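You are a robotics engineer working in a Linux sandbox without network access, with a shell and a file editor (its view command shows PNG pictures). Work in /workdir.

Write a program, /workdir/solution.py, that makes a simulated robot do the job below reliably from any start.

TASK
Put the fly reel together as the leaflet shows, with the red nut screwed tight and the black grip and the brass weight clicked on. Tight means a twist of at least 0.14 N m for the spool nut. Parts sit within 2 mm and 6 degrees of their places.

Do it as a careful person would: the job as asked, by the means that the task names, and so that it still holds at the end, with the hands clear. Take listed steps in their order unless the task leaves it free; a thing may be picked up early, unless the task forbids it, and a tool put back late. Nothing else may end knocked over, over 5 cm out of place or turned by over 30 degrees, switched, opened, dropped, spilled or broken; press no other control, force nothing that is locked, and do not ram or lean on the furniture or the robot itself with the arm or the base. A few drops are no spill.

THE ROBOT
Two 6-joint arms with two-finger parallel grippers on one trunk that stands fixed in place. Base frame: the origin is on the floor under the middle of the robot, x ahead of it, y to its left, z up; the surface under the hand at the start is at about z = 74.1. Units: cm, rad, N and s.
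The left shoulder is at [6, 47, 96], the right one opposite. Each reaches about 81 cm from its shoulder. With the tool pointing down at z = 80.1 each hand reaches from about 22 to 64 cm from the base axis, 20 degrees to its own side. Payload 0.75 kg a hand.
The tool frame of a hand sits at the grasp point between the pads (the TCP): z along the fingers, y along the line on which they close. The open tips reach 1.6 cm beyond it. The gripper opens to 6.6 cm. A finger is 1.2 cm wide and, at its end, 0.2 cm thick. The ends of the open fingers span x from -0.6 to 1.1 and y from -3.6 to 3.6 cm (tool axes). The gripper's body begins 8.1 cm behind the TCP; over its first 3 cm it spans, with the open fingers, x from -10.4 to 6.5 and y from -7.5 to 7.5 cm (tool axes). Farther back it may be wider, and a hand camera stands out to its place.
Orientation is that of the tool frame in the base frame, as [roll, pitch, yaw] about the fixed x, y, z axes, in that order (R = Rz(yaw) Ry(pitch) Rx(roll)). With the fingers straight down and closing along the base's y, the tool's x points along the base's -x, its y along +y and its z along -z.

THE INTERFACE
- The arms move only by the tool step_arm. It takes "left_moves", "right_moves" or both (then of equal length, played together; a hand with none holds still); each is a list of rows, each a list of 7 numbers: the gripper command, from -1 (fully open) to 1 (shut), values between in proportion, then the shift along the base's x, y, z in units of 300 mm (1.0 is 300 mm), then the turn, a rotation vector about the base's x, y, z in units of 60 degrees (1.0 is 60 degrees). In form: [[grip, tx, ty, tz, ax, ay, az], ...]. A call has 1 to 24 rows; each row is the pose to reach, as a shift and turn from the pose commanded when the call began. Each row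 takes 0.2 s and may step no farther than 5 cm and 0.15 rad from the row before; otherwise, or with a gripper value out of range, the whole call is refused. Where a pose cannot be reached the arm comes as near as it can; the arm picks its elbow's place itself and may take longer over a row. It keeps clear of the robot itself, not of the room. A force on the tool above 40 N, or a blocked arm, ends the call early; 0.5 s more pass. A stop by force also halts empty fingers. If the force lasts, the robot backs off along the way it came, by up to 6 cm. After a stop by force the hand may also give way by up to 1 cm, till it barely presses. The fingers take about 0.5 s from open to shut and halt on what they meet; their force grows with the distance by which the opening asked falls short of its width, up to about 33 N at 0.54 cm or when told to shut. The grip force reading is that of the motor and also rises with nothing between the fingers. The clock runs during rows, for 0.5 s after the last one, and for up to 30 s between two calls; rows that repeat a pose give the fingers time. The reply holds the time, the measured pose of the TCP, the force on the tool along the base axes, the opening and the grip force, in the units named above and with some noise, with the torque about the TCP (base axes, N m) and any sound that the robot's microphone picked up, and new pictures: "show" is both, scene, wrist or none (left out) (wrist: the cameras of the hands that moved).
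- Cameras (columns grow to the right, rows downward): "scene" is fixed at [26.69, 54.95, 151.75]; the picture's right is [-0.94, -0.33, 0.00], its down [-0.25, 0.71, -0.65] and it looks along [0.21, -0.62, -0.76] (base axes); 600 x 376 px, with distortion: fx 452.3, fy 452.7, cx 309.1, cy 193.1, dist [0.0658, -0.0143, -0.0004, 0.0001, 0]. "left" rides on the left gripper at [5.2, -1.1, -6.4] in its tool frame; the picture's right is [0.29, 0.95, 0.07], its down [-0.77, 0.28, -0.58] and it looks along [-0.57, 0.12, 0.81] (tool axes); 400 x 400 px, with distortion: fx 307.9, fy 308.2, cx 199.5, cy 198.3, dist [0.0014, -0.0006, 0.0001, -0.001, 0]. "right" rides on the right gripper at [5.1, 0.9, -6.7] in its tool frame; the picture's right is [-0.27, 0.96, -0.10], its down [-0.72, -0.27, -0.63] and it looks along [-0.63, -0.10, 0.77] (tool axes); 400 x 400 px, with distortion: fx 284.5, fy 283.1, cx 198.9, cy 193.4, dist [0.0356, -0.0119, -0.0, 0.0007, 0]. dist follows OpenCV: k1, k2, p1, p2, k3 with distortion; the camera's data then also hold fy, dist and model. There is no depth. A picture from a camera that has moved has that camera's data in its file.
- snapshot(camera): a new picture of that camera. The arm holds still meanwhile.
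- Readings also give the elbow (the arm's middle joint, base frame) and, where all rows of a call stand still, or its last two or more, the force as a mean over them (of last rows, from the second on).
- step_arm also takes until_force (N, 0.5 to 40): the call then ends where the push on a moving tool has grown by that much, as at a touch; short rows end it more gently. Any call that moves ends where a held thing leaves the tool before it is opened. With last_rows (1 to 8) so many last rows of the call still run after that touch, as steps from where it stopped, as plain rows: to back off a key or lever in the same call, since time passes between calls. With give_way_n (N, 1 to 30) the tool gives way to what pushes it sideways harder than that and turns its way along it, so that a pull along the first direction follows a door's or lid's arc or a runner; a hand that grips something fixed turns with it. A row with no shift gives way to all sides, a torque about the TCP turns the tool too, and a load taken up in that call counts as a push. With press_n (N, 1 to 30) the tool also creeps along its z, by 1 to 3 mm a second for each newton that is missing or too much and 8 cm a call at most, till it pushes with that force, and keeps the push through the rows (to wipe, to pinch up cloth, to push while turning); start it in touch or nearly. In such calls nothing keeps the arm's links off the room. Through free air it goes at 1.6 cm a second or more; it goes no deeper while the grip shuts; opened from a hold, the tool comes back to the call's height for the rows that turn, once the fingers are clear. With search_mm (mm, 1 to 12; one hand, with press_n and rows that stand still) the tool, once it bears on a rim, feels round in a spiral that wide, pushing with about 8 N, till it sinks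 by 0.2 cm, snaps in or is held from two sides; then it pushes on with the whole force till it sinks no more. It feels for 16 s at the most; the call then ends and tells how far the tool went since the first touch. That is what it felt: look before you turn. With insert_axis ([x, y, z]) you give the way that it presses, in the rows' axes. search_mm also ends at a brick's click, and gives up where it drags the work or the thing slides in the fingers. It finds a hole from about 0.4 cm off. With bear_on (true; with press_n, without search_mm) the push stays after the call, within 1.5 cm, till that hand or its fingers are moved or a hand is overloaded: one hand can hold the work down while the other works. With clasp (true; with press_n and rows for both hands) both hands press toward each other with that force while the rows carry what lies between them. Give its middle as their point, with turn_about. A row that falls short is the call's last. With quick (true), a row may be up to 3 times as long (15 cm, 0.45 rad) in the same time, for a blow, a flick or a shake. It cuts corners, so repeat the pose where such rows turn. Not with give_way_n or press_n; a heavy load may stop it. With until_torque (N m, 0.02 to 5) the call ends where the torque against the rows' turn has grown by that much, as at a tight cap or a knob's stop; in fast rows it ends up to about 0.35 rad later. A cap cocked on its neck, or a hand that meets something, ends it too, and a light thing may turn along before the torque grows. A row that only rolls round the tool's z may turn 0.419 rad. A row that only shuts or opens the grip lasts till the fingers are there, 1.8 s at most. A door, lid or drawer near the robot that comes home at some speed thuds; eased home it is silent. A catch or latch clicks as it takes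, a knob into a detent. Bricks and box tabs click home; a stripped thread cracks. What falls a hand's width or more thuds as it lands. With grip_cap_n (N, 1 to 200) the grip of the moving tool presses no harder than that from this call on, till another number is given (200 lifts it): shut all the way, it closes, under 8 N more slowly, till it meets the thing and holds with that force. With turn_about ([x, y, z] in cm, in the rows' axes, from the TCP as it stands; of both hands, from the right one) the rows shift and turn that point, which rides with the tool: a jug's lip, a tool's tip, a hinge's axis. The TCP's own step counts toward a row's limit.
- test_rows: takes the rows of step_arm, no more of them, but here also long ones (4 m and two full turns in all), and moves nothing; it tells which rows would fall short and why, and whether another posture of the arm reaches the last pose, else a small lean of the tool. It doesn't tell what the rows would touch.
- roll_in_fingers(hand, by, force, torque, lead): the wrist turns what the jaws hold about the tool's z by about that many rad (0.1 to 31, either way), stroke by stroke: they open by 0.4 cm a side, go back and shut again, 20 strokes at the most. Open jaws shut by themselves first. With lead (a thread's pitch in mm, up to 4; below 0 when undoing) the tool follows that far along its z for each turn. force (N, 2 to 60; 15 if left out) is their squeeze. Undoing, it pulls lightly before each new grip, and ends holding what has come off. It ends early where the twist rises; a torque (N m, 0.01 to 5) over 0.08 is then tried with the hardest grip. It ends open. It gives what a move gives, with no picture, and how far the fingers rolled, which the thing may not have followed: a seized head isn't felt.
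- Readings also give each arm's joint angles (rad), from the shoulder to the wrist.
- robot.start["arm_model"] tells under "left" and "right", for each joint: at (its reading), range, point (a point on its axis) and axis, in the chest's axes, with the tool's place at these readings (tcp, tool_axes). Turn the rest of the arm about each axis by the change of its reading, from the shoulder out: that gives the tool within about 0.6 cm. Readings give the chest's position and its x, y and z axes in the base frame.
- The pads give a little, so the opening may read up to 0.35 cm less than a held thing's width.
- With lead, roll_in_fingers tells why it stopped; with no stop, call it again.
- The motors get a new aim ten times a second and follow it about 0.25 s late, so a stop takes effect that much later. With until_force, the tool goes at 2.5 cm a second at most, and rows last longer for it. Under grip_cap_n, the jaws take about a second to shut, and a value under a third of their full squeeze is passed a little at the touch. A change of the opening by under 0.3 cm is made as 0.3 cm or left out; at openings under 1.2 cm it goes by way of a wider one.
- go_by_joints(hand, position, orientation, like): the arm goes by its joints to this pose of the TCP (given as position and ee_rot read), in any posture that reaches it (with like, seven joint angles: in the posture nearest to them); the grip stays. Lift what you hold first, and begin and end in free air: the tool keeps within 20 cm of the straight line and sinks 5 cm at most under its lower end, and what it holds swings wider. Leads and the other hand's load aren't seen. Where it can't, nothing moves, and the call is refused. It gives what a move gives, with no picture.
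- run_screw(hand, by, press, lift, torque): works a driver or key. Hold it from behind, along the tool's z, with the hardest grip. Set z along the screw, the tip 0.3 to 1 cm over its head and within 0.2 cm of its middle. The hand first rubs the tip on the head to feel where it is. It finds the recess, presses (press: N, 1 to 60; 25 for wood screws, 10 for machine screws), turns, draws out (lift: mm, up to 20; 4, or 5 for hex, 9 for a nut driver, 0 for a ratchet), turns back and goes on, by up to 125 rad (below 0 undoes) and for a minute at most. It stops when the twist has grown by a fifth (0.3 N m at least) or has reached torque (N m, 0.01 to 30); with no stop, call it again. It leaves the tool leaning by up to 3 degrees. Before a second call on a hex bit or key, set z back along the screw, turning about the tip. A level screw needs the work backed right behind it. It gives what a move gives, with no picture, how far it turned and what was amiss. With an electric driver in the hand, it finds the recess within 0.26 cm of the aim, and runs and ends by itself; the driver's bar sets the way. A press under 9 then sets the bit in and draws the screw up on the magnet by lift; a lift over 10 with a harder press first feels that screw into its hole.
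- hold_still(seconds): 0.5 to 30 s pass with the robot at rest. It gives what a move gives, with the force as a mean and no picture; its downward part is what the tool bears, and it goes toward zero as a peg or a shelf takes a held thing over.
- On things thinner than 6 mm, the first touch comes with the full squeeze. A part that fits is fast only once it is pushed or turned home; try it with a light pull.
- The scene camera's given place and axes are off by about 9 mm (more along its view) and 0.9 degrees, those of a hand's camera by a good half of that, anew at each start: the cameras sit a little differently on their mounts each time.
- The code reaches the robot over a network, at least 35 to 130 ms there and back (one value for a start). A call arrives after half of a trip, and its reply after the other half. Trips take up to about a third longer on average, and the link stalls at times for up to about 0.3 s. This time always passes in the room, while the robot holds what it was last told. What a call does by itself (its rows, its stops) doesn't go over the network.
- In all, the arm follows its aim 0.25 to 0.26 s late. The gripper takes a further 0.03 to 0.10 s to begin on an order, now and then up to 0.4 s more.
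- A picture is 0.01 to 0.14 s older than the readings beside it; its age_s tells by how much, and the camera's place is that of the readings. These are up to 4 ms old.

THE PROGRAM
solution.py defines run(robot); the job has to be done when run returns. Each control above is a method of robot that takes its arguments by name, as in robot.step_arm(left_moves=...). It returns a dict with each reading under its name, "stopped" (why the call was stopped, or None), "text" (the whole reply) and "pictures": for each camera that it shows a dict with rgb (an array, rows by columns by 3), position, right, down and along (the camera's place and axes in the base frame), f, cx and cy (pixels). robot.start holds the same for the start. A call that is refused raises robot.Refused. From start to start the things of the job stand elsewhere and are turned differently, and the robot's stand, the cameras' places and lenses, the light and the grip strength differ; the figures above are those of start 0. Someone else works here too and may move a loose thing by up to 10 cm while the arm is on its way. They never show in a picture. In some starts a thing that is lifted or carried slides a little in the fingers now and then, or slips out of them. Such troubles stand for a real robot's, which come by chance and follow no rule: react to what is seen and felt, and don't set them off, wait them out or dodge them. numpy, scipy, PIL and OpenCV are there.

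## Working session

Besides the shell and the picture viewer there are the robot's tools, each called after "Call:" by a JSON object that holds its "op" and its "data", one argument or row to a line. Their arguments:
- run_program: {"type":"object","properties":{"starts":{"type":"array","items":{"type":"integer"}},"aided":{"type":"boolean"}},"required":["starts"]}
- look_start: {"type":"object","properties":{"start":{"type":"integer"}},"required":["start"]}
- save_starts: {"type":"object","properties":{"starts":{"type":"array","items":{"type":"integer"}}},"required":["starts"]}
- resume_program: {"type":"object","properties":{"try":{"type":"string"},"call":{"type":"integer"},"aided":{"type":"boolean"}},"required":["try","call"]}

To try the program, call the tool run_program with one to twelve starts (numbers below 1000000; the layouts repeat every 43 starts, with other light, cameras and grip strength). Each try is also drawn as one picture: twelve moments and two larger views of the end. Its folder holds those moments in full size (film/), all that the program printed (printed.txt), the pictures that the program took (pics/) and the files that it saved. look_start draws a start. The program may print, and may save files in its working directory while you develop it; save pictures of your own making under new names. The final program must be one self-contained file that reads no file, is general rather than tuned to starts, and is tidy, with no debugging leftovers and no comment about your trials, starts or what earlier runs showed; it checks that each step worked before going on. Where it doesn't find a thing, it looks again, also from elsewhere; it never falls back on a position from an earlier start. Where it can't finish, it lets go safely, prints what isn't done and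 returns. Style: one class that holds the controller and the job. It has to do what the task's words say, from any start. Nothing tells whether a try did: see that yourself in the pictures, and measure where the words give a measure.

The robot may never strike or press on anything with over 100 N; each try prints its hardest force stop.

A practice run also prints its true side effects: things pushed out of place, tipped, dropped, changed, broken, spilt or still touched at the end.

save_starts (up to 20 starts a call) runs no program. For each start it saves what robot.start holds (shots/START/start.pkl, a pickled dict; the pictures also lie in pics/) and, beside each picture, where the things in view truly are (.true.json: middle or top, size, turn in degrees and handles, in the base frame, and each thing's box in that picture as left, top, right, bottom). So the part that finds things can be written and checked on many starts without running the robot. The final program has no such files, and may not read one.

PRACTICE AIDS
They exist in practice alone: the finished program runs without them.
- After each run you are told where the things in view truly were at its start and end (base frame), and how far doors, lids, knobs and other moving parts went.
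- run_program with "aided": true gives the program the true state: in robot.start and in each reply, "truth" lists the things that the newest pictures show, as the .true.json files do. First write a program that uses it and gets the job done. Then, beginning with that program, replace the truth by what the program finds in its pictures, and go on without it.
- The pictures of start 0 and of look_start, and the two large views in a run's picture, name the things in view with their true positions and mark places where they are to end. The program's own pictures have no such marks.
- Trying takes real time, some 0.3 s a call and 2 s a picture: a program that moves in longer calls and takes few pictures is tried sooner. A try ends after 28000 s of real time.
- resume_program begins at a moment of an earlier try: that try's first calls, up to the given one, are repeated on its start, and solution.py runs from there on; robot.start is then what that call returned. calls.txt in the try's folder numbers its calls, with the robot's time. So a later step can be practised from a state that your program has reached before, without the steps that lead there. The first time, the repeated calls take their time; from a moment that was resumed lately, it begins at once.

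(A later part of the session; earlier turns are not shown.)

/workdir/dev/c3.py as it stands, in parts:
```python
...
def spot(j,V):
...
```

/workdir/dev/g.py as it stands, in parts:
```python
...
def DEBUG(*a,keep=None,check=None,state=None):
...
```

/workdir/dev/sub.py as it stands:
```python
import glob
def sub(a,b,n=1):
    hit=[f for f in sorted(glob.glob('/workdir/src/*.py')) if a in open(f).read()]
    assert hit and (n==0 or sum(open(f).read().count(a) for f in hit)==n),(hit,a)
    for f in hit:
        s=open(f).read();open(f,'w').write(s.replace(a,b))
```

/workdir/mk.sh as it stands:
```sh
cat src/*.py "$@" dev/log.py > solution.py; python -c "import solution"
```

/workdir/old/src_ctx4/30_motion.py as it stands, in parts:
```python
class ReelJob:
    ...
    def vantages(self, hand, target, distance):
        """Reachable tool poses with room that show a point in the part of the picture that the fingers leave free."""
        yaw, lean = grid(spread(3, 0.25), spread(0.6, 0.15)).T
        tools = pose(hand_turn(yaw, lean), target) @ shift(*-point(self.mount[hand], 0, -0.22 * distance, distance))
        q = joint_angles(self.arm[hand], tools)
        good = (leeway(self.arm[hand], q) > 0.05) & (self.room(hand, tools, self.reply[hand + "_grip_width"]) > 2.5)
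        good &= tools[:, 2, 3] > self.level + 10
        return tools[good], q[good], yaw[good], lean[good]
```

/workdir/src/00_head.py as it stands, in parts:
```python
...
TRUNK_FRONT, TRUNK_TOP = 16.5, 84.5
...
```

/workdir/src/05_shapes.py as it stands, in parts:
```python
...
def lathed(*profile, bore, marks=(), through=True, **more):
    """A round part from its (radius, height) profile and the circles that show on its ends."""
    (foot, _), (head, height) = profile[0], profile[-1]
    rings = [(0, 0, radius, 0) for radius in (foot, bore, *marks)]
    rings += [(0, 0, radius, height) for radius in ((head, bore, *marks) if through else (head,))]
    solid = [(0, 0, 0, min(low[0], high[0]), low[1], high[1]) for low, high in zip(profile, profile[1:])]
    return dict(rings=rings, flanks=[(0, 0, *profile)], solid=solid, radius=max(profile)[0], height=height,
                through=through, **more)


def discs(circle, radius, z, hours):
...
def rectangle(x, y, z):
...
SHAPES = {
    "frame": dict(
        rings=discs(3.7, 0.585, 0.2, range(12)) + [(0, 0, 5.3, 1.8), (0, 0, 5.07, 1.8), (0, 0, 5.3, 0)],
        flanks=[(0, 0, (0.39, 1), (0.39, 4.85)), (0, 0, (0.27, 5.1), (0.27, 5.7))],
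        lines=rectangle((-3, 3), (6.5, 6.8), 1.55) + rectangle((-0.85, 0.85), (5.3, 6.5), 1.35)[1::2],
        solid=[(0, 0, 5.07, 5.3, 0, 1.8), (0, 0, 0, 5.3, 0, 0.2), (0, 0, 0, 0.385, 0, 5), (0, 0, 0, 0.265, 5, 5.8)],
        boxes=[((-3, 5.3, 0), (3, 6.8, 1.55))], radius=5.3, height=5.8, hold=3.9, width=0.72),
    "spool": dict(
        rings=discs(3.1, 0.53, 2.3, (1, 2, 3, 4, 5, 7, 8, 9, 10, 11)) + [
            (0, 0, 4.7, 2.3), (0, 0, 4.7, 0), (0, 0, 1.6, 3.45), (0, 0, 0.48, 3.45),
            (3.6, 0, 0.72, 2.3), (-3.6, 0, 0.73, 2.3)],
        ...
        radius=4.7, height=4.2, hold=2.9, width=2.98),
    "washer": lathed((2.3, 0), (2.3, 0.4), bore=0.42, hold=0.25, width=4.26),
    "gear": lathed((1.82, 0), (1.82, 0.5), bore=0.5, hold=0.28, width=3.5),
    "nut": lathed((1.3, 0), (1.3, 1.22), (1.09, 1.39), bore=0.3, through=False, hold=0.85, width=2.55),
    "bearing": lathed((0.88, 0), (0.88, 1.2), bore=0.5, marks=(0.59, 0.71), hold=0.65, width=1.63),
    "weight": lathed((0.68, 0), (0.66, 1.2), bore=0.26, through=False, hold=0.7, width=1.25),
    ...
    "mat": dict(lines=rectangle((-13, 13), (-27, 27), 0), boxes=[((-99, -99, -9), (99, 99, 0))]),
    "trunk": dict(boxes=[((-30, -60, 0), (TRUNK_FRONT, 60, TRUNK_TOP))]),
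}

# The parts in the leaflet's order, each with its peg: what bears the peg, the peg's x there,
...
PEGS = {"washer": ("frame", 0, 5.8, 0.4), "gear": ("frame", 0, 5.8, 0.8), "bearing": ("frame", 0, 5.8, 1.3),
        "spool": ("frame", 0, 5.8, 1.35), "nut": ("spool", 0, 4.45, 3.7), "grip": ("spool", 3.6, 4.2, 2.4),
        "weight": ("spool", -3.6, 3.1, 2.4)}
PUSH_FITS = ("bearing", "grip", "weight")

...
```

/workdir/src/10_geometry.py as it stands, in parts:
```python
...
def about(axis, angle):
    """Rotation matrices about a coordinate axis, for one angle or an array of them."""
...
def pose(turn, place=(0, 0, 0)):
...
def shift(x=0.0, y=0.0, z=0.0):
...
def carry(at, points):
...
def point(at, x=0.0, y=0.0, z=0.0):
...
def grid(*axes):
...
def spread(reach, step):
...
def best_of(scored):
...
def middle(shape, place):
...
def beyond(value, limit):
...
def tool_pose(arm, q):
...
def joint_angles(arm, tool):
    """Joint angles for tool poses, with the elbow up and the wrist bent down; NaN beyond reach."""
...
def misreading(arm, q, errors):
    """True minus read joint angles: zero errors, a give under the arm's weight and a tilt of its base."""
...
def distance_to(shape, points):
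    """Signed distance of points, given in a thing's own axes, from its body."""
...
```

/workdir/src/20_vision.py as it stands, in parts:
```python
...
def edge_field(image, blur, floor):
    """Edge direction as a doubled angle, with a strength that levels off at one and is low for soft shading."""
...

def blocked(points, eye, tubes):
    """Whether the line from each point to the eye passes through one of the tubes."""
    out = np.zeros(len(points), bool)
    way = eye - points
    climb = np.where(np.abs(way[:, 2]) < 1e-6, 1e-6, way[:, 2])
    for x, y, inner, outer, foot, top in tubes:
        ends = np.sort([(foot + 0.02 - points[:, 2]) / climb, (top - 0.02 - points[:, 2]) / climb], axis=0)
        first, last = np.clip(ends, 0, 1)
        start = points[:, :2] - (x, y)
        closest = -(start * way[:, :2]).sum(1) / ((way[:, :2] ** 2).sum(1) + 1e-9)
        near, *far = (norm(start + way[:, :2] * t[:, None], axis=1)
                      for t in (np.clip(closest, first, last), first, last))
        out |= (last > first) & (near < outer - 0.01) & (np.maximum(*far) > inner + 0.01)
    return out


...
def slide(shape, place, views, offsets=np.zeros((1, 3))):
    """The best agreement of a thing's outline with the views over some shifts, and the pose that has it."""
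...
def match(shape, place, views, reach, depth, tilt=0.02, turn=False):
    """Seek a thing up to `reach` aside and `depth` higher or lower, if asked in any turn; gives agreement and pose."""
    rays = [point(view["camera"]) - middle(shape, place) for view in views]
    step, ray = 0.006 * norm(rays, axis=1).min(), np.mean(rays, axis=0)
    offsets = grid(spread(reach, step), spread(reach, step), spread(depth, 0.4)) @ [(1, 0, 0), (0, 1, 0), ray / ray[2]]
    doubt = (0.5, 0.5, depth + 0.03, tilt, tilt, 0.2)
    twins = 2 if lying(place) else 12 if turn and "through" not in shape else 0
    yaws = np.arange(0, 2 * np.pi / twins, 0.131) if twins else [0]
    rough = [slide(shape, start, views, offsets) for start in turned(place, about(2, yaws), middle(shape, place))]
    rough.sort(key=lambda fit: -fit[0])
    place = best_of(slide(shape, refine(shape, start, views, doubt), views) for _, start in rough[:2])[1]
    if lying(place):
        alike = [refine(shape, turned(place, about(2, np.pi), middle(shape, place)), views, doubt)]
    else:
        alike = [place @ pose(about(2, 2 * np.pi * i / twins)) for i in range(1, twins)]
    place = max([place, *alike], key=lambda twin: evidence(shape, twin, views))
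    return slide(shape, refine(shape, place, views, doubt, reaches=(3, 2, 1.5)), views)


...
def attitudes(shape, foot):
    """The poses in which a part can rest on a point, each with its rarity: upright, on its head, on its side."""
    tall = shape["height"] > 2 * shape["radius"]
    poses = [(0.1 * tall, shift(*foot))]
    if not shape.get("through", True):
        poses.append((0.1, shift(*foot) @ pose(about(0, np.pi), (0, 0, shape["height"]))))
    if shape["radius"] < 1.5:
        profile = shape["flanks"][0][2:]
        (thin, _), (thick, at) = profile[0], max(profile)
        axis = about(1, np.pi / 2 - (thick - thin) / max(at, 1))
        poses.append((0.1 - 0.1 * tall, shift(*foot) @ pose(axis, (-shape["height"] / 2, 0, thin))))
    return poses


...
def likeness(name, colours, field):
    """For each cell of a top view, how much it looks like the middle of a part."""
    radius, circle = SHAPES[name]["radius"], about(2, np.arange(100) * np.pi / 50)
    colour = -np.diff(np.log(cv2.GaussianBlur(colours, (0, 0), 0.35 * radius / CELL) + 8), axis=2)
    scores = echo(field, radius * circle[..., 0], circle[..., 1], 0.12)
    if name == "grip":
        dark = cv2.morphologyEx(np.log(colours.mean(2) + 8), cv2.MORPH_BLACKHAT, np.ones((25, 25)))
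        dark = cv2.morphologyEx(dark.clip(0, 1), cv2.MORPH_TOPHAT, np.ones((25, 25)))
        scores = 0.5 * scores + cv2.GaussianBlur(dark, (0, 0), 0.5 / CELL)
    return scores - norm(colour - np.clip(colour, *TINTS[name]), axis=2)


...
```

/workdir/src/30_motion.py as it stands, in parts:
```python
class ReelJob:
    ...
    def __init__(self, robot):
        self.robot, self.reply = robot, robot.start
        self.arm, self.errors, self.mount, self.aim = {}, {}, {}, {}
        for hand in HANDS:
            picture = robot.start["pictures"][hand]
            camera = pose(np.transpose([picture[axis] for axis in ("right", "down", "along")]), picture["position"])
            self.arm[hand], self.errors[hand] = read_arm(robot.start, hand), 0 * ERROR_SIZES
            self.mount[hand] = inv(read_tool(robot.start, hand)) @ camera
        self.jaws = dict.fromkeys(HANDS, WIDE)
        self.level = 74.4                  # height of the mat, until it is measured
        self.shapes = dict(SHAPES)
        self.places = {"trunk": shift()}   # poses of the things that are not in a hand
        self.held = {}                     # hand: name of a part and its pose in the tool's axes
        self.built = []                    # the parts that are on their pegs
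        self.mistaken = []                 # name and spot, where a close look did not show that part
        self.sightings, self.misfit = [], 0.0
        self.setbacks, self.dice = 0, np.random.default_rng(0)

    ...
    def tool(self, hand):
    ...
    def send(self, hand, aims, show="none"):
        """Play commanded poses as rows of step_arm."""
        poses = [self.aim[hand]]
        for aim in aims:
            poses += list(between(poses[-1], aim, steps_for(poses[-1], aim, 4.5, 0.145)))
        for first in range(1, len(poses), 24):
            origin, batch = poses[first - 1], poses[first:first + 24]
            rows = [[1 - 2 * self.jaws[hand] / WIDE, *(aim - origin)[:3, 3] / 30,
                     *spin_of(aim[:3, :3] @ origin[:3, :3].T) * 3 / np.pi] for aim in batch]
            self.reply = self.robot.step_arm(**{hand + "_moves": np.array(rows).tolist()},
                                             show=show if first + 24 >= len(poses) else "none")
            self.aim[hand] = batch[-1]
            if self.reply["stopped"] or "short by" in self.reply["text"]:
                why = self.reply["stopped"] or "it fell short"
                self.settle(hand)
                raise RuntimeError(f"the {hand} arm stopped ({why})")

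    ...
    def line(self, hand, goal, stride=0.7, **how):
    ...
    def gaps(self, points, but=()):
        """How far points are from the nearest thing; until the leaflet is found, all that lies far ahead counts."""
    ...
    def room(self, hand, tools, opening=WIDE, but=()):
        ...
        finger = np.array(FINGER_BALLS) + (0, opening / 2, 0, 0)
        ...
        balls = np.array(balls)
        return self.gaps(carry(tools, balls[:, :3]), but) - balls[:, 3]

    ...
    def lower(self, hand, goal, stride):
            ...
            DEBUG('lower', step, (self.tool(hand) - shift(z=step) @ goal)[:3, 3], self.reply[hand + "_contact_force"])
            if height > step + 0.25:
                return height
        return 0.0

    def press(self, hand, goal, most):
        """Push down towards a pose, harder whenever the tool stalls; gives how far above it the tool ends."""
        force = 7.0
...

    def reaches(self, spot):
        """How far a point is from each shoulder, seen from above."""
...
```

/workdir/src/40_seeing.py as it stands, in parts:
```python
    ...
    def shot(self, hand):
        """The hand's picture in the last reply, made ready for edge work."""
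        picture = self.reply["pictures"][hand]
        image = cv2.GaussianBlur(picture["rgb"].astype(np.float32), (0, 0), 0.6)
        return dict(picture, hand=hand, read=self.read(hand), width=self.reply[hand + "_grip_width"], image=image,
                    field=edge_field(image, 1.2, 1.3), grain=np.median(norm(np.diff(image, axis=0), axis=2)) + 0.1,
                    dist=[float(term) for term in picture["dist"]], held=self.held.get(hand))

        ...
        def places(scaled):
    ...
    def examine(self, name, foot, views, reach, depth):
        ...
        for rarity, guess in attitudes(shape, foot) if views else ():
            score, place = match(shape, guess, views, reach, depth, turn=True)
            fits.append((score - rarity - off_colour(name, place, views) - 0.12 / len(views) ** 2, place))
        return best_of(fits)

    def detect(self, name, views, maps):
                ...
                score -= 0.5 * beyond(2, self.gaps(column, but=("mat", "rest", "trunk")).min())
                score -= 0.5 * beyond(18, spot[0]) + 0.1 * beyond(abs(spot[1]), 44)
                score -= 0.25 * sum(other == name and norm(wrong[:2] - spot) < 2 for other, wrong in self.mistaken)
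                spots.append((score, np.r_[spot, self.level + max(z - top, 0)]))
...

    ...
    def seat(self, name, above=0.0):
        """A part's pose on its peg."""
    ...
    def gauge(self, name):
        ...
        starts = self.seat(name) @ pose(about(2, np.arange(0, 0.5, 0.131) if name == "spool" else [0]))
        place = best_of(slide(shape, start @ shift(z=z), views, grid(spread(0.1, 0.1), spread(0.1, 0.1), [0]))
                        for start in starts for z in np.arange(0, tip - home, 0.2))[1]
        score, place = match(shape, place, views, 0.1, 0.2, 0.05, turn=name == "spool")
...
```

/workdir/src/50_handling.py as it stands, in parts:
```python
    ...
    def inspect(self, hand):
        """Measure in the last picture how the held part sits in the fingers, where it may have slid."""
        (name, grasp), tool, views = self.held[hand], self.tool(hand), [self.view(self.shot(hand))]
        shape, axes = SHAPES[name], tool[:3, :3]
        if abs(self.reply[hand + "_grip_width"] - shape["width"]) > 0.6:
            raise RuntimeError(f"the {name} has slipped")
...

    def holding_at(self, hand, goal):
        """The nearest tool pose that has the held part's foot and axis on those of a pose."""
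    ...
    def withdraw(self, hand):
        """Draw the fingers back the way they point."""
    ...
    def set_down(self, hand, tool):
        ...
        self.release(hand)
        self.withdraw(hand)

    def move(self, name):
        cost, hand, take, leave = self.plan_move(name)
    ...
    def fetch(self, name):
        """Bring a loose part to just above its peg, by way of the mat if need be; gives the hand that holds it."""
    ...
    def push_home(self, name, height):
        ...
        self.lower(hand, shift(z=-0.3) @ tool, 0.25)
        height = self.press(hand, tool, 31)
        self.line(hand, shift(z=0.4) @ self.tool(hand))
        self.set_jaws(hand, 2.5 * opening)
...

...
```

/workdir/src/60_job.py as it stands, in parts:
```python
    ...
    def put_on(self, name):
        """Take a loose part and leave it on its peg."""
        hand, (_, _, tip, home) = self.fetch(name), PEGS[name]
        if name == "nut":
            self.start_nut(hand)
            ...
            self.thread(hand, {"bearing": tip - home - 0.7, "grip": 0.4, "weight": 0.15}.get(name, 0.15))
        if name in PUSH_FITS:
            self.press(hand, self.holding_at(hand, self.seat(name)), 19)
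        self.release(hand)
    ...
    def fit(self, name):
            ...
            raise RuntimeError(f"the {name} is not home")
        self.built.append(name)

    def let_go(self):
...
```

```bash
cd /workdir/dev && cat d2.py par.sh; cp -r ../src ../old/src_ctx5; python - <<'E'
from sub import sub
# frame heights
sub('''rings=discs(3.7, 0.585, 0.2, range(12)) + [(0, 0, 5.3, 1.8), (0, 0, 5.07, 1.8), (0, 0, 5.3, 0)],
        flanks=[(0, 0, (0.39, 1), (0.39, 4.85)), (0, 0, (0.27, 5.1), (0.27, 5.7))],
        lines=rectangle((-3, 3), (6.5, 6.8), 1.55) + rectangle((-0.85, 0.85), (5.3, 6.5), 1.35)[1::2],
        solid=[(0, 0, 5.07, 5.3, 0, 1.8), (0, 0, 0, 5.3, 0, 0.2), (0, 0, 0, 0.385, 0, 5), (0, 0, 0, 0.265, 5, 5.8)],
        boxes=[((-3, 5.3, 0), (3, 6.8, 1.55))],''','''rings=discs(3.7, 0.585, 0.4, range(12)) + [(0, 0, 5.3, 2), (0, 0, 5.08, 2), (0, 0, 5.3, 0.2)],
        flanks=[(0, 0, (0.39, 1), (0.39, 4.85)), (0, 0, (0.27, 5.1), (0.27, 5.7))],
        lines=rectangle((-3.15, 3.15), (6.56, 6.79), 1.79) + rectangle((-0.85, 0.85), (5.3, 6.5), 1.62)[1::2],
        solid=[(0, 0, 5.08, 5.3, 0.2, 2), (0, 0, 0, 5.3, 0.2, 0.4), (0, 0, 0, 0.385, 0, 5), (0, 0, 0, 0.265, 5, 5.8)],
        boxes=[((-3.15, 5.3, 0), (3.15, 6.8, 1.8))],''')
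sub('(0, 0, 0.48, 3.45)','(0, 0, 0.5, 3.45)')
sub('lathed((0.88, 0), (0.88, 1.2), bore=0.5, marks=(0.59, 0.71)','lathed((0.895, 0), (0.895, 1.2), bore=0.5, marks=(0.6, 0.74)')
sub('lathed((1.3, 0), (1.3, 1.22), (1.09, 1.39)','lathed((1.31, 0), (1.31, 1.23), (1.06, 1.38)')
sub('bore=0.5, hold=0.28, width=3.5)','bore=0.5, hold=0.28, width=3.53, toothed=True)')
sub('hold=0.25, width=4.26','hold=0.25, width=4.35')
sub('''    "trunk": dict(boxes=[((-30, -60, 0), (TRUNK_FRONT, 60, TRUNK_TOP))]),
}''','''    "trunk": dict(boxes=[((-30, -60, 0), (TRUNK_FRONT, 60, TRUNK_TOP))]),
}
TRUNK_GUARD = dict(boxes=[((-30, -60, 0), (17.9, 60, 85.3))])  # where the robot won't let its hands go''')
# gear
sub('''def blocked(points, eye, tubes):''','''def prepared(rgb):
    """What the work on edges needs of a picture."""
    image = cv2.GaussianBlur(rgb.astype(np.float32), (0, 0), 0.6)
    grain = np.median(norm(np.diff(image, axis=0), axis=2)) + 0.1
    return dict(image=image, field=edge_field(image, 1.2, 1.3), grain=grain)


def suited(views, shape, place):
    """For a toothed part, the views made so coarse that its rim shows as a smooth one."""
    def coarse(view):
        size = np.rint(np.multiply(view["clear"].shape[::-1], min(norm(point(view["camera"] - place)) / 34, 1)))
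        scale, size = size[0] / view["clear"].shape[1], tuple(size.astype(int).tolist())
        rgb, clear = (cv2.resize(view[key].astype(np.float32), size, interpolation=cv2.INTER_AREA)
                      for key in ("rgb", "clear"))
        view = dict(view, **prepared(rgb), clear=clear > 0.99, f=view["f"] * scale, fy=view["fy"] * scale,
                    cx=(view["cx"] + 0.5) * scale - 0.5, cy=(view["cy"] + 0.5) * scale - 0.5)
        return dict(view, field=view["field"] * view["clear"])

    return [coarse(view) for view in views] if shape.get("toothed") else views


def blocked(points, eye, tubes):''')
sub('''        image = cv2.GaussianBlur(picture["rgb"].astype(np.float32), (0, 0), 0.6)
        return dict(picture, hand=hand, read=self.read(hand), width=self.reply[hand + "_grip_width"], image=image,
                    field=edge_field(image, 1.2, 1.3), grain=np.median(norm(np.diff(image, axis=0), axis=2)) + 0.1,
                    dist=[float(term) for term in picture["dist"]], held=self.held.get(hand))''','''        return dict(picture, **prepared(picture["rgb"]), dist=[float(term) for term in picture["dist"]], hand=hand,
                    read=self.read(hand), width=self.reply[hand + "_grip_width"], held=self.held.get(hand))''')
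sub('''    rays = [point(view["camera"]) - middle(shape, place) for view in views]
''','''    views = suited(views, shape, place)
    rays = [point(view["camera"]) - middle(shape, place) for view in views]
''')
sub('''        (name, grasp), tool, views = self.held[hand], self.tool(hand), [self.view(self.shot(hand))]
        shape, axes = SHAPES[name], tool[:3, :3]
''','''        (name, grasp), tool = self.held[hand], self.tool(hand)
        shape, axes = SHAPES[name], tool[:3, :3]
        views = suited([self.view(self.shot(hand))], shape, tool @ grasp)
''')
sub('''        place = best_of(slide(shape, start @ shift(z=z), views, grid(spread(0.1, 0.1), spread(0.1, 0.1), [0]))
                        for start in starts for z in np.arange(0, tip - home, 0.2))[1]''','''        rough, aside = suited(views, shape, self.seat(name)), grid(spread(0.1, 0.1), spread(0.1, 0.1), [0])
        place = best_of(slide(shape, start @ shift(z=z), rough, aside)
                        for start in starts for z in np.arange(0, tip - home, 0.2))[1]''')
# nut on its head
sub('''        poses.append((0.1, shift(*foot) @ pose(about(0, np.pi)''','''        poses.append((0.3, shift(*foot) @ pose(about(0, np.pi)''')
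sub('''            score, place = match(shape, guess, views, reach, depth, turn=True)
''','''            score, place = match(shape, guess, views, reach, depth, turn=True)
            if place[2, 2] < -0.7:  # on its head, a part shows its bore
                score += 0.5 * slide(dict(rings=[(0, 0, shape["bore"], 0)]), place, views)[0]
''')
sub('''through=through, **more)''','''bore=bore, through=through, **more)''')
# batches
sub('''        for first in range(1, len(poses), 24):
            origin, batch = poses[first - 1], poses[first:first + 24]''','''        for first in range(1, len(poses), 21):
            origin, batch = poses[first - 1], poses[first:first + 21]''')
sub('''first + 24 >= len(poses) else "none")
''','''first + 21 >= len(poses) else "none")
            self.snapped |= "snap" in self.reply["text"]
''')
sub('''        self.sightings, self.misfit = [], 0.0
        self.setbacks''','''        self.snapped = False               # whether the part in work was heard to click on
        self.sightings, self.misfit = [], 0.0
        self.setbacks''')
sub('''        return self.gaps(carry(tools, balls[:, :3]), but) - balls[:, 3]''','''        q = joint_angles(self.arm[hand], tools)
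        read = tool_pose(self.arm[hand], q - misreading(self.arm[hand], q, self.errors[hand]))
        guard = distance_to(TRUNK_GUARD, carry(read, balls[:, :3]))
        return np.fmin(self.gaps(carry(tools, balls[:, :3]), but), guard) - balls[:, 3]''')
sub('''            if height > step + 0.25:
''','''            if height > step + (0.25 if self.reply[hand + "_contact_force"][2] > 5.5 else 0.4):
''')
E
grep -l snap ../runs/01[5-7]*/printed.txt | head -1 | xargs grep -h snap | head -3
```

```text
from g import *
for n in pick():
    j,S,L=job(n);j.__dict__.update(pickle.load(open(f'/tmp/{n}.pkl','rb')));j.level=j.places['frame'][2,3];T={}
    for s in S[:18]:T.update(s['truth'])
    x=j.sightings[0];F=j.view([s for s in S if s['i']==x['i']][0])['camera']@x['seen'];S=S[:18]
    F=j.places['frame']=match(SHAPES['frame'],F,[j.view(s) for s in S],.3,.2,turn=True)[1];off=point(F,y=.75)-[*T['frame']['centre'][:2],T['frame']['foot_top_z'][0]]
    o=[n[9:]];det=j.detect
    def detect(k,*a):
        Q=det(k,*a);sh=SHAPES[k];ok=lambda p,r=1:norm((p-off-T[k]['centre'])[:2])<r;sp,fits=KEPT[0]
        o.append('| %s %s%.2f/%.2f %d'%(k[:3],'' if ok(middle(sh,Q)) else 'BAD ',max([f[0] for f in sp if ok(f[1],1.5)],default=0),max([f[0] for f in sp if not ok(f[1],1.5)],default=0),round(Q[2,2])));return Q
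    j.detect=detect;t=time.time();j.take_stock(S);print(*o,'%.0f'%(time.time()-t),flush=True)
    del j.robot,j.detect;pickle.dump(j.__dict__,open(f'/tmp/{n}_S.pkl','wb'))
export OMP_NUM_THREADS=1 OPENBLAS_NUM_THREADS=1
(python $1 A > /tmp/a.txt 2>&1 & python $1 B > /tmp/b.txt 2>&1; wait); cat /tmp/a.txt /tmp/b.txt
20 press counterweight ['heard: snap']
76 press crank grip ['heard: snap']
```

```bash
cd /workdir/dev && python - <<'E'
from sub import sub
import re
s=open('../src/30_motion.py').read()
a=s.index('    def press(');b=s.index('    def reaches(')
s=s[:a]+'''    def press(self, hand, name, goal, most):
        """Push a part down towards a tool pose, harder whenever it stalls, until it clicks on or sits firmly."""
        force = 7.0
        for _ in range(40):
            height = (self.tool(hand) - goal)[2, 3]
            if height < 0.15 and name not in CLICK_ON:
                most = min(most, force + 4)
            if force > most or height < -0.7 or self.snapped:
                break
            self.line(hand, shift(z=height) @ goal, push=force, rest=1)
            DEBUG('press', force, (self.tool(hand) - goal)[:3, 3], self.reply[hand + "_contact_force"])
            force += 4 * (height - (self.tool(hand) - goal)[2, 3] < 0.2)

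'''+s[b:]
open('../src/30_motion.py','w').write(s)
sub('PUSH_FITS = ("bearing", "grip", "weight")','CLICK_ON = ("grip", "weight")\nPUSH_FITS = ("bearing", *CLICK_ON)')
sub('''        height = self.press(hand, tool, 31)
''','''        self.press(hand, name, tool, 35 if self.setbacks else 31)
''')
sub('''        self.withdraw(hand)
        return height
''','''        self.withdraw(hand)
''')
sub('self.press(hand, self.holding_at(hand, self.seat(name)), 19)','self.press(hand, name, self.holding_at(hand, self.seat(name)), 19)')
sub('''        hand, (_, _, tip, home) = self.fetch(name), PEGS[name]
''','''        hand, (_, _, tip, home), self.snapped = self.fetch(name), PEGS[name], False
''')
sub('''name in PUSH_FITS:
            self.push_home''','''name in PUSH_FITS and not self.snapped:
            self.push_home''')
sub('''        self.built.append(name)
''','''        if name in CLICK_ON and not self.snapped and self.setbacks < 2:
            raise RuntimeError(f"the {name} was not heard to click on")
        self.built.append(name)
        self.snapped = False
''')
sub('''        dark = cv2.morphologyEx(dark.clip(0, 1), cv2.MORPH_TOPHAT, np.ones((25, 25)))
''','''        dark = cv2.morphologyEx(dark.clip(0, 1), cv2.MORPH_TOPHAT, np.ones((25, 25)))
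        dark *= cv2.erode((field != 0).astype(np.uint8), np.ones((13, 13)), borderValue=0)
''')
sub('''                score -= 0.5 * beyond(18, spot[0]) + 0.1 * beyond(abs(spot[1]), 44)
''','''                score -= 0.5 * beyond(18, spot[0]) + 0.1 * beyond(abs(spot[1]), 44) + 0.1 * beyond(spot[0], 68)
                if name == "grip":  # the trough between the rest's rails is as dark as the grip
                    score -= beyond(0.4, distance_to(SHAPES["rest"], point(inv(self.places["rest"]), *column[1] - (0, 0, 0.3))))
''')
E
cat c3.py; ls /tmp/*.pkl | head -40
```

```text
from g import *
def first(j,S):
    for h in HANDS:j.fit_mount(h,[s for s in S[:18] if s['hand']==h])
def spot(j,V):
    c,_=top_view([j.view(s) for s in V],j.level+.8)
    green=np.clip((c[...,1]-np.maximum(c[...,0],(c[...,0]+c[...,2])/2))/(c[...,1]+10)-.15,0,.15)*(c[...,2]>.8*c[...,0])
    p=peaks(cv2.GaussianBlur(green,(0,0),3/CELL),2);DEBUG(p);return p[0][1]

for n in pick():
    j,S,L=job(n);first(j,S);t=time.time()
    p0=spot(j,S[:18]);T=truth(L)['mat'];j.places['mat']=pose(about(2,np.radians(T['yaw']+90)),T['centre'])
    for s in S:
        j.level=j.places['frame'][2,3] if 'frame' in j.places else j.level
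        if s['i']<23 and trace(j.view(s),SHAPES['frame'],shift(*p0,j.level))[3]<.6:continue
        j.sight('frame',s,shift(*spot(j,[s]),j.level),2.4,True)
    j.review('frame')
    j.places['frame']=match(SHAPES['frame'],j.places['frame'],[j.view(s) for s in S[-4:]],.2,.1,turn=True)[1]
    T=truth(L)['frame'];F=j.places['frame'];print(n,point(F,y=.75)-[*T['centre'][:2],T['foot_top_z'][0]],np.degrees(heading(F[:3,0]))-T['yaw'],np.degrees(F[:2,2]),len(j.sightings),j.stays,np.percentile([x['score'] for x in j.sightings],(0,10,50)),'%.0f %.0fs'%(j.misfit,time.time()-t))
    for h in HANDS:DEBUG(np.degrees(j.errors[h][:12]).round(1),j.errors[h][12:15],np.degrees(j.errors[h][15:]))
    del j.robot;j.sightings=[{k:x[k] for k in('hand','stay','read','seen','doubt','i')} for x in j.sightings];pickle.dump(j.__dict__,open(f'/tmp/{n}.pkl','wb'))
/tmp/018_start22.pkl
/tmp/018_start22_P.pkl
/tmp/018_start22_S.pkl
/tmp/018_start38.pkl
/tmp/018_start38_P.pkl
/tmp/018_start38_S.pkl
/tmp/019_start0.pkl
/tmp/019_start0_P.pkl
/tmp/019_start0_S.pkl
/tmp/019_start10.pkl
/tmp/019_start10_P.pkl
/tmp/019_start10_S.pkl
/tmp/019_start14.pkl
/tmp/019_start14_P.pkl
/tmp/019_start14_S.pkl
/tmp/019_start17.pkl
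/tmp/019_start17_P.pkl
/tmp/019_start17_S.pkl
/tmp/019_start18.pkl
/tmp/019_start18_P.pkl
/tmp/019_start18_S.pkl
/tmp/019_start23.pkl
/tmp/019_start23_P.pkl
/tmp/019_start23_S.pkl
/tmp/019_start28.pkl
/tmp/019_start28_P.pkl
/tmp/019_start28_S.pkl
/tmp/019_start30.pkl
/tmp/019_start30_P.pkl
/tmp/019_start30_S.pkl
/tmp/019_start32.pkl
/tmp/019_start32_P.pkl
/tmp/019_start32_S.pkl
/tmp/019_start36.pkl
/tmp/019_start36_P.pkl
/tmp/019_start36_S.pkl
/tmp/019_start5.pkl
/tmp/019_start5_P.pkl
/tmp/019_start5_S.pkl
/tmp/019_start7.pkl
```

```bash
cd /workdir && sh mk.sh && cd dev && sed -i "s/j.level=j.places\['frame'\]\[2,3\];T={}/j.level=j.places['frame'][2,3]-.2;T={};j.shapes=dict(SHAPES)/" d2.py && sh par.sh d2.py
```

```text
22 | spo 0.81/0.22 1 | gea 0.70/0.37 1 | was 0.63/0.27 1 | nut 0.76/0.01 1 | bea 0.62/0.36 1 | wei 0.71/0.24 1 | gri 0.47/0.22 0 19
0 | spo 0.73/0.21 1 | gea 0.77/0.34 1 | was 0.66/0.29 1 | nut 0.78/-0.11 1 | bea 0.69/0.29 1 | wei 0.72/0.18 1 | gri 0.74/0.25 0 18
7 | spo 0.81/0.23 1 | gea 0.70/0.30 1 | was 0.54/0.26 1 | nut 0.79/-0.01 1 | bea 0.53/0.34 1 | wei 0.67/0.24 1 | gri BAD 0.46/0.37 0 18
14 | spo 0.73/0.22 1 | gea 0.68/0.31 1 | was 0.43/0.29 1 | nut 0.58/-0.02 1 | bea 0.59/0.38 1 | wei 0.64/0.25 1 | gri 0.29/0.32 0 20
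18 | spo 0.81/0.19 1 | gea 0.75/0.35 1 | was 0.63/0.28 1 | nut 0.76/0.00 1 | bea 0.77/0.36 1 | wei 0.71/0.24 1 | gri 0.47/0.21 0 18
28 | spo 0.76/0.23 1 | gea 0.73/0.37 1 | was 0.64/0.31 1 | nut 0.59/0.08 1 | bea 0.68/0.40 1 | wei 0.76/0.25 1 | gri 0.31/0.37 0 20
32 | spo 0.79/0.25 1 | gea 0.61/0.37 1 | was 0.66/0.33 1 | nut 0.79/-0.04 1 | bea 0.77/0.31 1 | wei 0.57/0.24 1 | gri 0.76/0.24 0 18
38 | spo 0.77/0.21 1 | gea 0.70/0.30 1 | was 0.52/0.24 1 | nut 0.77/-0.16 1 | bea 0.77/0.36 1 | wei 0.54/0.16 1 | gri BAD 0.69/0.31 0 19
5 | spo 0.79/0.23 1 | gea 0.71/0.32 1 | was 0.53/0.28 1 | nut 0.78/-0.04 1 | bea 0.72/0.47 1 | wei 0.80/0.21 1 | gri 0.52/0.40 0 19
10 | spo 0.75/0.24 1 | gea 0.53/0.32 1 | was 0.56/0.29 1 | nut 0.75/-0.04 1 | bea 0.66/0.48 1 | wei 0.77/0.32 1 | gri BAD 0.16/0.23 0 20
17 | spo 0.75/0.27 1 | gea 0.58/0.34 1 | was 0.47/0.31 1 | nut 0.80/0.01 1 | bea 0.78/0.46 1 | wei 0.74/0.25 1 | gri BAD 0.16/0.24 0 22
23 | spo 0.80/0.24 1 | gea 0.72/0.34 1 | was 0.60/0.32 1 | nut 0.80/-0.00 1 | bea 0.72/0.28 1 | wei 0.74/0.29 1 | gri BAD 0.00/0.21 0 19
30 | spo 0.80/0.21 1 | gea 0.68/0.29 1 | was 0.56/0.28 1 | nut 0.76/-0.09 1 | bea 0.65/0.35 1 | wei 0.72/0.26 1 | gri 0.41/0.16 0 18
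36 | spo 0.76/0.24 1 | gea 0.66/0.31 1 | was 0.58/0.27 1 | nut 0.66/-0.09 1 | bea 0.56/0.32 1 | wei 0.44/0.28 1 | gri 0.23/0.26 0 21
```

Call:
{"op": "run_program", "data": {
  "starts": [0,5],
  "aided": true
}}

```text
start 0: the program ran to its end; ended at 773 s after 374 calls; force stops 7, the hardest at 55 N; side effects: reel spool is still touched; reel nut is still touched; picture: runs/022_start0/film.png
truly, at the start (base frame, cm): reel frame middle [44.9, 1.4, 77.3], turned -84.0 degrees; cork washer middle [35.3, 19.2, 76.1], turned 86.0 degrees; click gear middle [42.1, 19.8, 76.2], turned -71.0 degrees; ball bearing middle [44.4, 25.9, 75.0], turned -127.0 degrees; line spool middle [53.2, -19.7, 76.5], turned 49.0 degrees; spool nut middle [56.0, -7.2, 75.1], turned 98.0 degrees; crank grip middle [39.0, -25.0, 75.3], turned -121.0 degrees; counterweight middle [34.7, -24.5, 75.0], turned 35.0 degrees; washer rest middle [41.7, 20.2, 75.2], turned 96.0 degrees; rubber work mat middle [43.6, 1.3, 74.3], turned -84.0 degrees
truly, at the end (base frame, cm): reel frame middle [37.9, 39.7, 98.3], turned 93.0 degrees; line spool middle [38.3, 39.8, 99.0], turned 95.0 degrees; spool nut middle [37.3, 39.7, 101.7], turned -156.0 degrees; crank grip middle [38.7, -24.8, 75.2], turned 165.0 degrees; counterweight middle [34.7, -24.5, 75.0], turned 35.0 degrees; washer rest middle [41.6, 21.1, 75.2], turned 101.0 degrees
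Not done: nut, grip, weight
cpu 114 calls 374

start 5: the program ran to its end; ended at 616 s after 317 calls; force stops 6, the hardest at 55 N; side effects: reel spool is still touched; reel nut is still touched; picture: runs/022_start5/film.png
truly, at the start (base frame, cm): reel frame middle [36.2, -8.0, 77.5], turned -88.0 degrees; cork washer middle [27.6, 7.9, 76.3], turned -78.0 degrees; click gear middle [34.1, 8.7, 76.4], turned -85.0 degrees; ball bearing middle [30.2, 14.2, 75.2], turned -7.0 degrees; line spool middle [41.4, -24.6, 76.7], turned 32.0 degrees; spool nut middle [26.6, -8.1, 75.3], turned -52.0 degrees; crank grip middle [40.9, -33.7, 75.4], turned 83.0 degrees; counterweight middle [29.0, -34.0, 75.2], turned -147.0 degrees; washer rest middle [34.1, 8.7, 75.4], turned 95.0 degrees; rubber work mat middle [35.0, -8.1, 74.5], turned -88.0 degrees; fly reel leaflet middle [60.5, -7.9, 87.6], turned -91.0 degrees
truly, at the end (base frame, cm): reel frame middle [38.2, -39.1, 98.4], turned -7.0 degrees; cork washer middle [38.3, -39.9, 96.0], turned -42.0 degrees; click gear middle [38.3, -39.9, 96.5], turned -4.0 degrees; ball bearing middle [38.2, -39.9, 97.3], turned 76.0 degrees; line spool middle [38.1, -39.9, 98.9], turned -7.0 degrees; spool nut middle [37.9, -39.9, 101.7], turned -67.0 degrees; crank grip middle [41.2, -33.7, 75.4], turned 8.0 degrees; counterweight middle [29.0, -34.0, 75.2], turned -147.0 degrees; washer rest middle [34.1, 8.7, 75.4], turned 95.0 degrees; rubber work mat middle [35.0, -8.1, 74.5], turned -88.0 degrees; fly reel leaflet middle [60.5, -7.9, 87.6], turned -91.0 degrees
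Not done: nut, grip, weight
cpu 73 calls 317
```

```bash
cd /workdir && sed -n '/===== nut/,$p' runs/022_start5/debug.txt | cut -c1-200 | head -90; echo; sed -n '/===== nut/,$p' runs/022_start0/debug.txt | cut -c1-200 | grep -v lower | head -70
```

```text
245 ===== nut t 498.90 cpu 69.49
247 locate nut 0.49 | TRUE nut [ 0.28 -0.11 -0.02] tilt 0/0
247 plan nut 0.19 right [27.16 -8.21 76.74] [-0.  0. -1.] [37.02 -4.07 81.83] [ 0.  0. -1.]
248 track nut 0.52 [1.] [-0.  0. -0.] | TRUE nut [ 0.28 -0.11 -0.02] tilt 0/0
249 track nut 0.55 [1. 1.] [-0.01  0.   -0.02] | TRUE nut [ 0.28 -0.11 -0.04] tilt 0/0
250 track nut 0.54 [1. 1.] [ 0.    0.02 -0.01] | TRUE nut [ 0.28 -0.09 -0.05] tilt 0/0
251 pick [-0.02 -0.   -0.  ]
252 grasp nut 2.58 33.30
256 twist -3.55 -2.60 [36.43 -4.23 85.03] [ 3.1  6.6 -3.6] [ 0.1  -0.07  0.  ]
256 inspect nut 0.48 0.50 [-0.01 -0.01  0.01] [0.03 0.03 0.  ] | TRUE nut [ 0.31 -0.15 -0.14] tilt 1/1
256 track spool 0.86 [0.46] [ 0.   -0.   -0.01] | TRUE spool [ 0.25 -0.17 -0.03] tilt 0/0 dyaw -1
257 inspect nut 0.52 0.52 [-0. -0.  0.] [0.03 0.03 0.  ] | TRUE nut [ 0.27 -0.12 -0.12] tilt 0/1
257 track spool 0.84 [0.45] [0.   0.04 0.01] | TRUE spool [ 0.25 -0.12 -0.02] tilt 0/0 dyaw -1
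259 lower 0.90 [ 0.02 -0.01  0.08] [6.  8.9 0.1]
260 lower 0.72 [-0.07  0.03  0.09] [ 0.1 -0.2  1.2]
261 lower 0.54 [0.02 0.09 0.26] [-0.1 -1.1  3.6]
262 lower 0.36 [0.04 0.03 0.1 ] [0.4 0.6 3.3]
263 lower 0.18 [0.08 0.08 0.22] [-5.1 -6.8  3.7]
264 lower 0.00 [0.08 0.08 0.4 ] [0.4 1.  6. ]
265 twist 0.55 -2.05 [36.59 -3.99 82.28] [-5.3 -7.6  9.6] [ 0.16 -0.31  0.1 ]
266 twist 0.55 -1.50 [36.6  -3.92 82.26] [-4.5 -7.   8.5] [ 0.17 -0.21  0.1 ]
267 twist 0.55 -0.95 [36.68 -3.87 82.24] [ -5.7 -10.3   8.7] [ 0.26 -0.23  0.1 ]
268 twist 0.55 -0.40 [36.75 -3.89 82.23] [-0.4  0.7  8.9] [-0.27  0.17  0.07]
269 twist 0.55 0.14 [36.82 -3.92 82.22] [-6.1 -9.2 10.3] [ 0.2  -0.14  0.08]
270 twist 0.55 0.69 [36.88 -3.96 82.2 ] [ 3.6  5.2 15.6] [-0.21  0.22  0.03]
271 twist 0.55 1.23 [36.9  -4.03 82.2 ] [ 6.1  7.5 15.6] [-0.33  0.21  0.04]
272 twist 0.55 1.78 [36.83 -4.11 82.17] [ 5.8  7.6 15. ] [-0.27  0.19  0.07]
273 twist 0.55 2.33 [36.77 -4.15 82.16] [ 5.1  7.3 16.6] [-0.35  0.22  0.08]
274 track spool 0.78 [0.46] [-0.04  0.03 -0.01] | TRUE spool [ 0.31 -0.19 -0.03] tilt 0/0 dyaw -1
275 track spool 0.79 [0.46] [-0.13 -0.19  0.24] | TRUE spool [ 0.28 -0.19  0.01] tilt 1/1 dyaw -1
278 twist -4.93 -2.59 [36.34 -4.2  82.94] [ 5.7  9.3 -5.1] [-0.01  0.   -0.02]
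278 inspect nut 0.49 0.49 [-0.07 -0.01 -0.03] [1.23 0.07 0.02] | TRUE nut [ 0.36 -0.15 -0.1 ] tilt 2/1
278 track spool 0.11 [0.43] [ 0.23  0.4  -0.25] | TRUE spool [ 0.84  0.4  -0.98] tilt 0/1 dyaw 78
Setback: the spool is not where it was.
282 inspect nut 0.51 0.51 [-0.   -0.   -0.04] [0.94 0.06 0.03] | TRUE nut [ 0.23 -0.13 -0.1 ] tilt 1/1
   # 283 ['stopped in row 8 (right hand): the force on the tool passed its limit at 55 N (the readings are from after the stop); the commanded pose is now the measured one']
Setback: the right arm stopped (stopped in row 8 (right hand): the force on the tool passed its limit at 55 N (the readings are from after the stop); the commanded pose is now the measured one).
288 inspect nut 0.14 0.31 [-0.05  0.01 -0.22] [9.79 0.11 1.25] | TRUE nut [ 0.52 -0.   -1.05] tilt 8/0
   # 289 ['stopped in row 5 (right hand): the force on the tool passed its limit at 40 N (the readings are from after the stop); the commanded pose is now the measured one']
Setback: the right arm stopped (stopped in row 5 (right hand): the force on the tool passed its limit at 40 N (the readings are from after the stop); the commanded pose is now the measured one).
294 inspect nut 0.15 0.28 [ 0.09 -0.   -0.41] [-5.45  0.04  0.04] | TRUE nut [ 0.41  0.05 -0.86] tilt 7/0
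   # 295 ['stopped in row 5 (right hand): the force on the tool passed its limit at 43 N (the readings are from after the stop); the commanded pose is now the measured one']
Setback: the right arm stopped (stopped in row 5 (right hand): the force on the tool passed its limit at 43 N (the readings are from after the stop); the commanded pose is now the measured one).
300 inspect nut 0.20 0.30 [ 0.09  0.   -0.41] [-5.89  0.01  0.06] | TRUE nut [ 0.44  0.   -0.87] tilt 8/0
   # 301 ['stopped in row 5 (right hand): the force on the tool passed its limit at 44 N (the readings are from after the stop); the commanded pose is now the measured one']
Setback: the right arm stopped (stopped in row 5 (right hand): the force on the tool passed its limit at 44 N (the readings are from after the stop); the commanded pose is now the measured one).
306 inspect nut 0.23 0.27 [-0.   -0.01 -0.01] [ 3.86 -0.01  0.29] | TRUE nut [ 0.47  0.1  -1.25] tilt 2/0
   # 307 ['stopped in row 4 (right hand): the force on the tool passed its limit at 40 N (the readings are from after the stop); the commanded pose is now the measured one']
Setback: the right arm stopped (stopped in row 4 (right hand): the force on the tool passed its limit at 40 N (the readings are from after the stop); the commanded pose is now the measured one).
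312 inspect nut 0.19 0.24 [-0.01 -0.01 -0.01] [ 3.83 -0.02  0.29] | TRUE nut [ 0.52  0.03 -1.26] tilt 2/0
   # 313 ['stopped in row 5 (right hand): the force on the tool passed its limit at 45 N (the readings are from after the stop); the commanded pose is now the measured one']
While clearing the hands: the right arm stopped (stopped in row 5 (right hand): the force on the tool passed its limit at 45 N (the readings are from after the stop); the commanded pose is now the mea
Not done: nut, grip, weight
cpu 73 calls 317

290 ===== nut t 617.60 cpu 108.64
292 locate nut 0.56 | TRUE nut [ 0.38  0.55 -0.18] tilt 0/0
292 plan nut inf left [56.1  -6.65 76.39] [-0. -0. -1.] [36.82  4.04 81.7 ] [ 0.  0. -1.]
292 move nut 8.86 right [56.   -6.87 76.34] [ 0.45  0.26 -0.85] [32.41 12.33 76.32] [ 0.45  0.26 -0.85]
293 track nut 0.70 [1.] [ 0.02 -0.09 -0.13] | TRUE nut [ 0.4   0.46 -0.31] tilt 0/0
294 track nut 0.71 [1. 1.] [ 0.02  0.02 -0.01] | TRUE nut [ 0.41  0.48 -0.32] tilt 0/0
295 track nut 0.70 [1. 1.] [ 0.01  0.02 -0.  ] | TRUE nut [ 0.42  0.5  -0.32] tilt 0/0
295 pick [-0.05  0.03 -0.03]
296 grasp nut 2.54 33.70
298 inspect nut 0.67 0.67 [-0.04  0.01 -0.02] [-0.19 -0.05  0.12] | TRUE nut [ 0.35  0.29 -0.15] tilt 0/0
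311 locate nut 0.55 | TRUE nut [ 0.27  0.37 -0.14] tilt 0/0
311 plan nut 0.19 left [32.8  12.4  76.42] [ 0.  0. -1.] [36.47  3.77 81.7 ] [-0. -0. -1.]
313 track nut 0.55 [1.] [ 0.   -0.09  0.02] | TRUE nut [ 0.28  0.28 -0.12] tilt 0/0
314 track nut 0.58 [1. 1.] [-0.01  0.    0.  ] | TRUE nut [ 0.26  0.28 -0.12] tilt 0/0
315 track nut 0.60 [1. 1.] [ 0.    0.   -0.01] | TRUE nut [ 0.26  0.29 -0.14] tilt 0/0
315 pick [ 0.02 -0.07 -0.07]
316 grasp nut 2.54 32.90
320 twist -3.48 -2.59 [36.47  4.42 85.03] [ 1.7 -2.4 -3.7] [-0.27 -0.11 -0.02]
320 inspect nut 0.48 0.46 [ 0.02 -0.   -0.02] [-0.15 -0.02 -0.  ] | TRUE nut [ 0.39  0.29 -0.23] tilt 0/1
320 track spool 0.87 [0.62] [ 0.03 -0.04 -0.1 ] | TRUE spool [ 0.37  0.28 -0.05] tilt 0/0 dyaw 1
321 inspect nut 0.45 0.52 [-0.01 -0.    0.  ] [0.32 0.01 0.  ] | TRUE nut [ 0.37  0.29 -0.23] tilt 0/0
321 track spool 0.86 [0.58] [-0.02  0.01 -0.01] | TRUE spool [ 0.35  0.29 -0.05] tilt 0/0 dyaw 1
328 twist 0.55 -2.04 [36.74  4.3  81.91] [-6.3  8.   8.7] [-0.29 -0.18  0.04]
329 twist 0.55 -1.49 [36.84  4.18 81.93] [-6.   6.9  8.6] [-0.34 -0.25  0.06]
330 twist 0.55 -0.94 [36.88  4.01 81.9 ] [-3.2  5.  10.2] [-0.39 -0.1   0.12]
331 twist 0.55 -0.40 [36.85  3.85 81.88] [-7.7 10.6  9.2] [-0.4  -0.11  0.12]
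332 twist 0.55 0.14 [36.7   3.73 81.9 ] [ 1.4 -1.5 11.7] [0.18 0.31 0.09]
333 twist 0.55 0.68 [36.54  3.67 81.88] [-0.9  1.7 15.4] [-0.21 -0.02  0.08]
334 twist 0.55 1.23 [36.4   3.73 81.87] [-3.6  6.6 14.3] [-0.1  -0.05  0.09]
335 twist 0.55 1.77 [36.29  3.86 81.85] [ 6.5 -8.2 16.7] [0.38 0.27 0.08]
336 twist 0.55 2.32 [36.27  4.01 81.84] [ 5.6 -6.7 16.1] [0.29 0.24 0.08]
337 track spool 0.82 [0.57] [ 0.07 -0.04  0.  ] | TRUE spool [ 0.41  0.35 -0.05] tilt 0/0 dyaw 1
338 track spool 0.83 [0.57] [-0.03  0.15  0.21] | TRUE spool [ 0.39  0.4  -0.04] tilt 0/0 dyaw 1
341 twist -4.91 -2.58 [36.45  4.62 82.22] [ 12.3 -16.4  -5.4] [ 0.26  0.24 -0.06]
341 inspect nut 0.46 0.50 [ 0.   -0.   -0.01] [-0.06 -0.01 -0.  ] | TRUE nut [ 0.37  0.3  -0.13] tilt 1/1
341 track spool 0.41 [0.59] [-0.2   0.37  0.36] | TRUE spool [0.32 0.32 0.01] tilt 0/1 dyaw 80
342 inspect nut 0.46 0.48 [ 0. -0. -0.] [-0.16 -0.01 -0.  ] | TRUE nut [ 0.37  0.33 -0.2 ] tilt 1/1
342 track spool 0.22 [0.6] [-0.08 -0.16 -0.07] | TRUE spool [ 0.53 -0.04 -0.96] tilt 0/1 dyaw 79
Setback: the spool is not where it was.
345 inspect nut 0.45 0.42 [-0.  0.  0.] [-0.29  0.01  0.  ] | TRUE nut [ 0.34  0.44 -0.27] tilt 1/0
   # 346 ['stopped in row 8 (left hand): the force on the tool passed its limit at 54 N (the readings are from after the stop); the commanded pose is now the measured one']
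Setback: the left arm stopped (stopped in row 8 (left hand): the force on the tool passed its limit at 54 N (the readings are from after the stop); the commanded pose is now the measured one).
350 inspect nut 0.15 0.30 [-0.19  0.    0.18] [12.07 -0.02  1.23] | TRUE nut [ 0.37  0.28 -1.57] tilt 10/0
   # 351 ['stopped in row 6 (left hand): the force on the tool passed its limit at 40 N (the readings are from after the stop); the commanded pose is now the measured one']
Setback: the left arm stopped (stopped in row 6 (left hand): the force on the tool passed its limit at 40 N (the readings are from after the stop); the commanded pose is now the measured one).
355 inspect nut 0.21 0.34 [ 0.08  0.   -0.34] [11.17 -0.02  1.05] | TRUE nut [ 0.32  0.09 -1.03] tilt 9/3
   # 356 ['stopped in row 6 (left hand): the force on the tool passed its limit at 40 N (the readings are from after the stop); the commanded pose is now the measured one']
Setback: the left arm stopped (stopped in row 6 (left hand): the force on the tool passed its limit at 40 N (the readings are from after the stop); the commanded pose is now the measured one).
360 inspect nut 0.22 0.36 [ 0.13  0.   -0.43] [11.15 -0.07  1.05] | TRUE nut [ 0.4   0.01 -0.87] tilt 9/3
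   # 361 ['stopped in row 7 (left hand): the force on the tool passed its limit at 53 N (the readings are from after the stop); the commanded pose is now the measured one']
Setback: the left arm stopped (stopped in row 7 (left hand): the force on the tool passed its limit at 53 N (the readings are from after the stop); the commanded pose is now the measured one).
365 inspect nut 0.26 0.38 [-0.74  0.01  0.26] [12.59 -0.11  3.99] | TRUE nut [ 0.41  0.49 -1.22] tilt 14/2
   # 366 ['stopped in row 6 (left hand): the force on the tool passed its limit at 55 N (the readings are from after the stop); the commanded pose is now the measured one']
Setback: the left arm stopped (stopped in row 6 (left hand): the force on the tool passed its limit at 55 N (the readings are from after the stop); the commanded pose is now the measured one).
370 inspect nut 0.26 0.28 [-0.04  0.    0.02] [ 0.68 -0.15  0.31] | TRUE nut [ 0.28  0.43 -1.22] tilt 6/0
   # 371 ['stopped in row 6 (left hand): the force on the tool passed its limit at 55 N (the readings are from after the stop); the commanded pose is now the measured one']
While clearing the hands: the left arm stopped (stopped in row 6 (left hand): the force on the tool passed its limit at 55 N (the readings are from after the stop); the commanded pose is now the measu
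Not done: nut, grip, weight
cpu 114 calls 374
```

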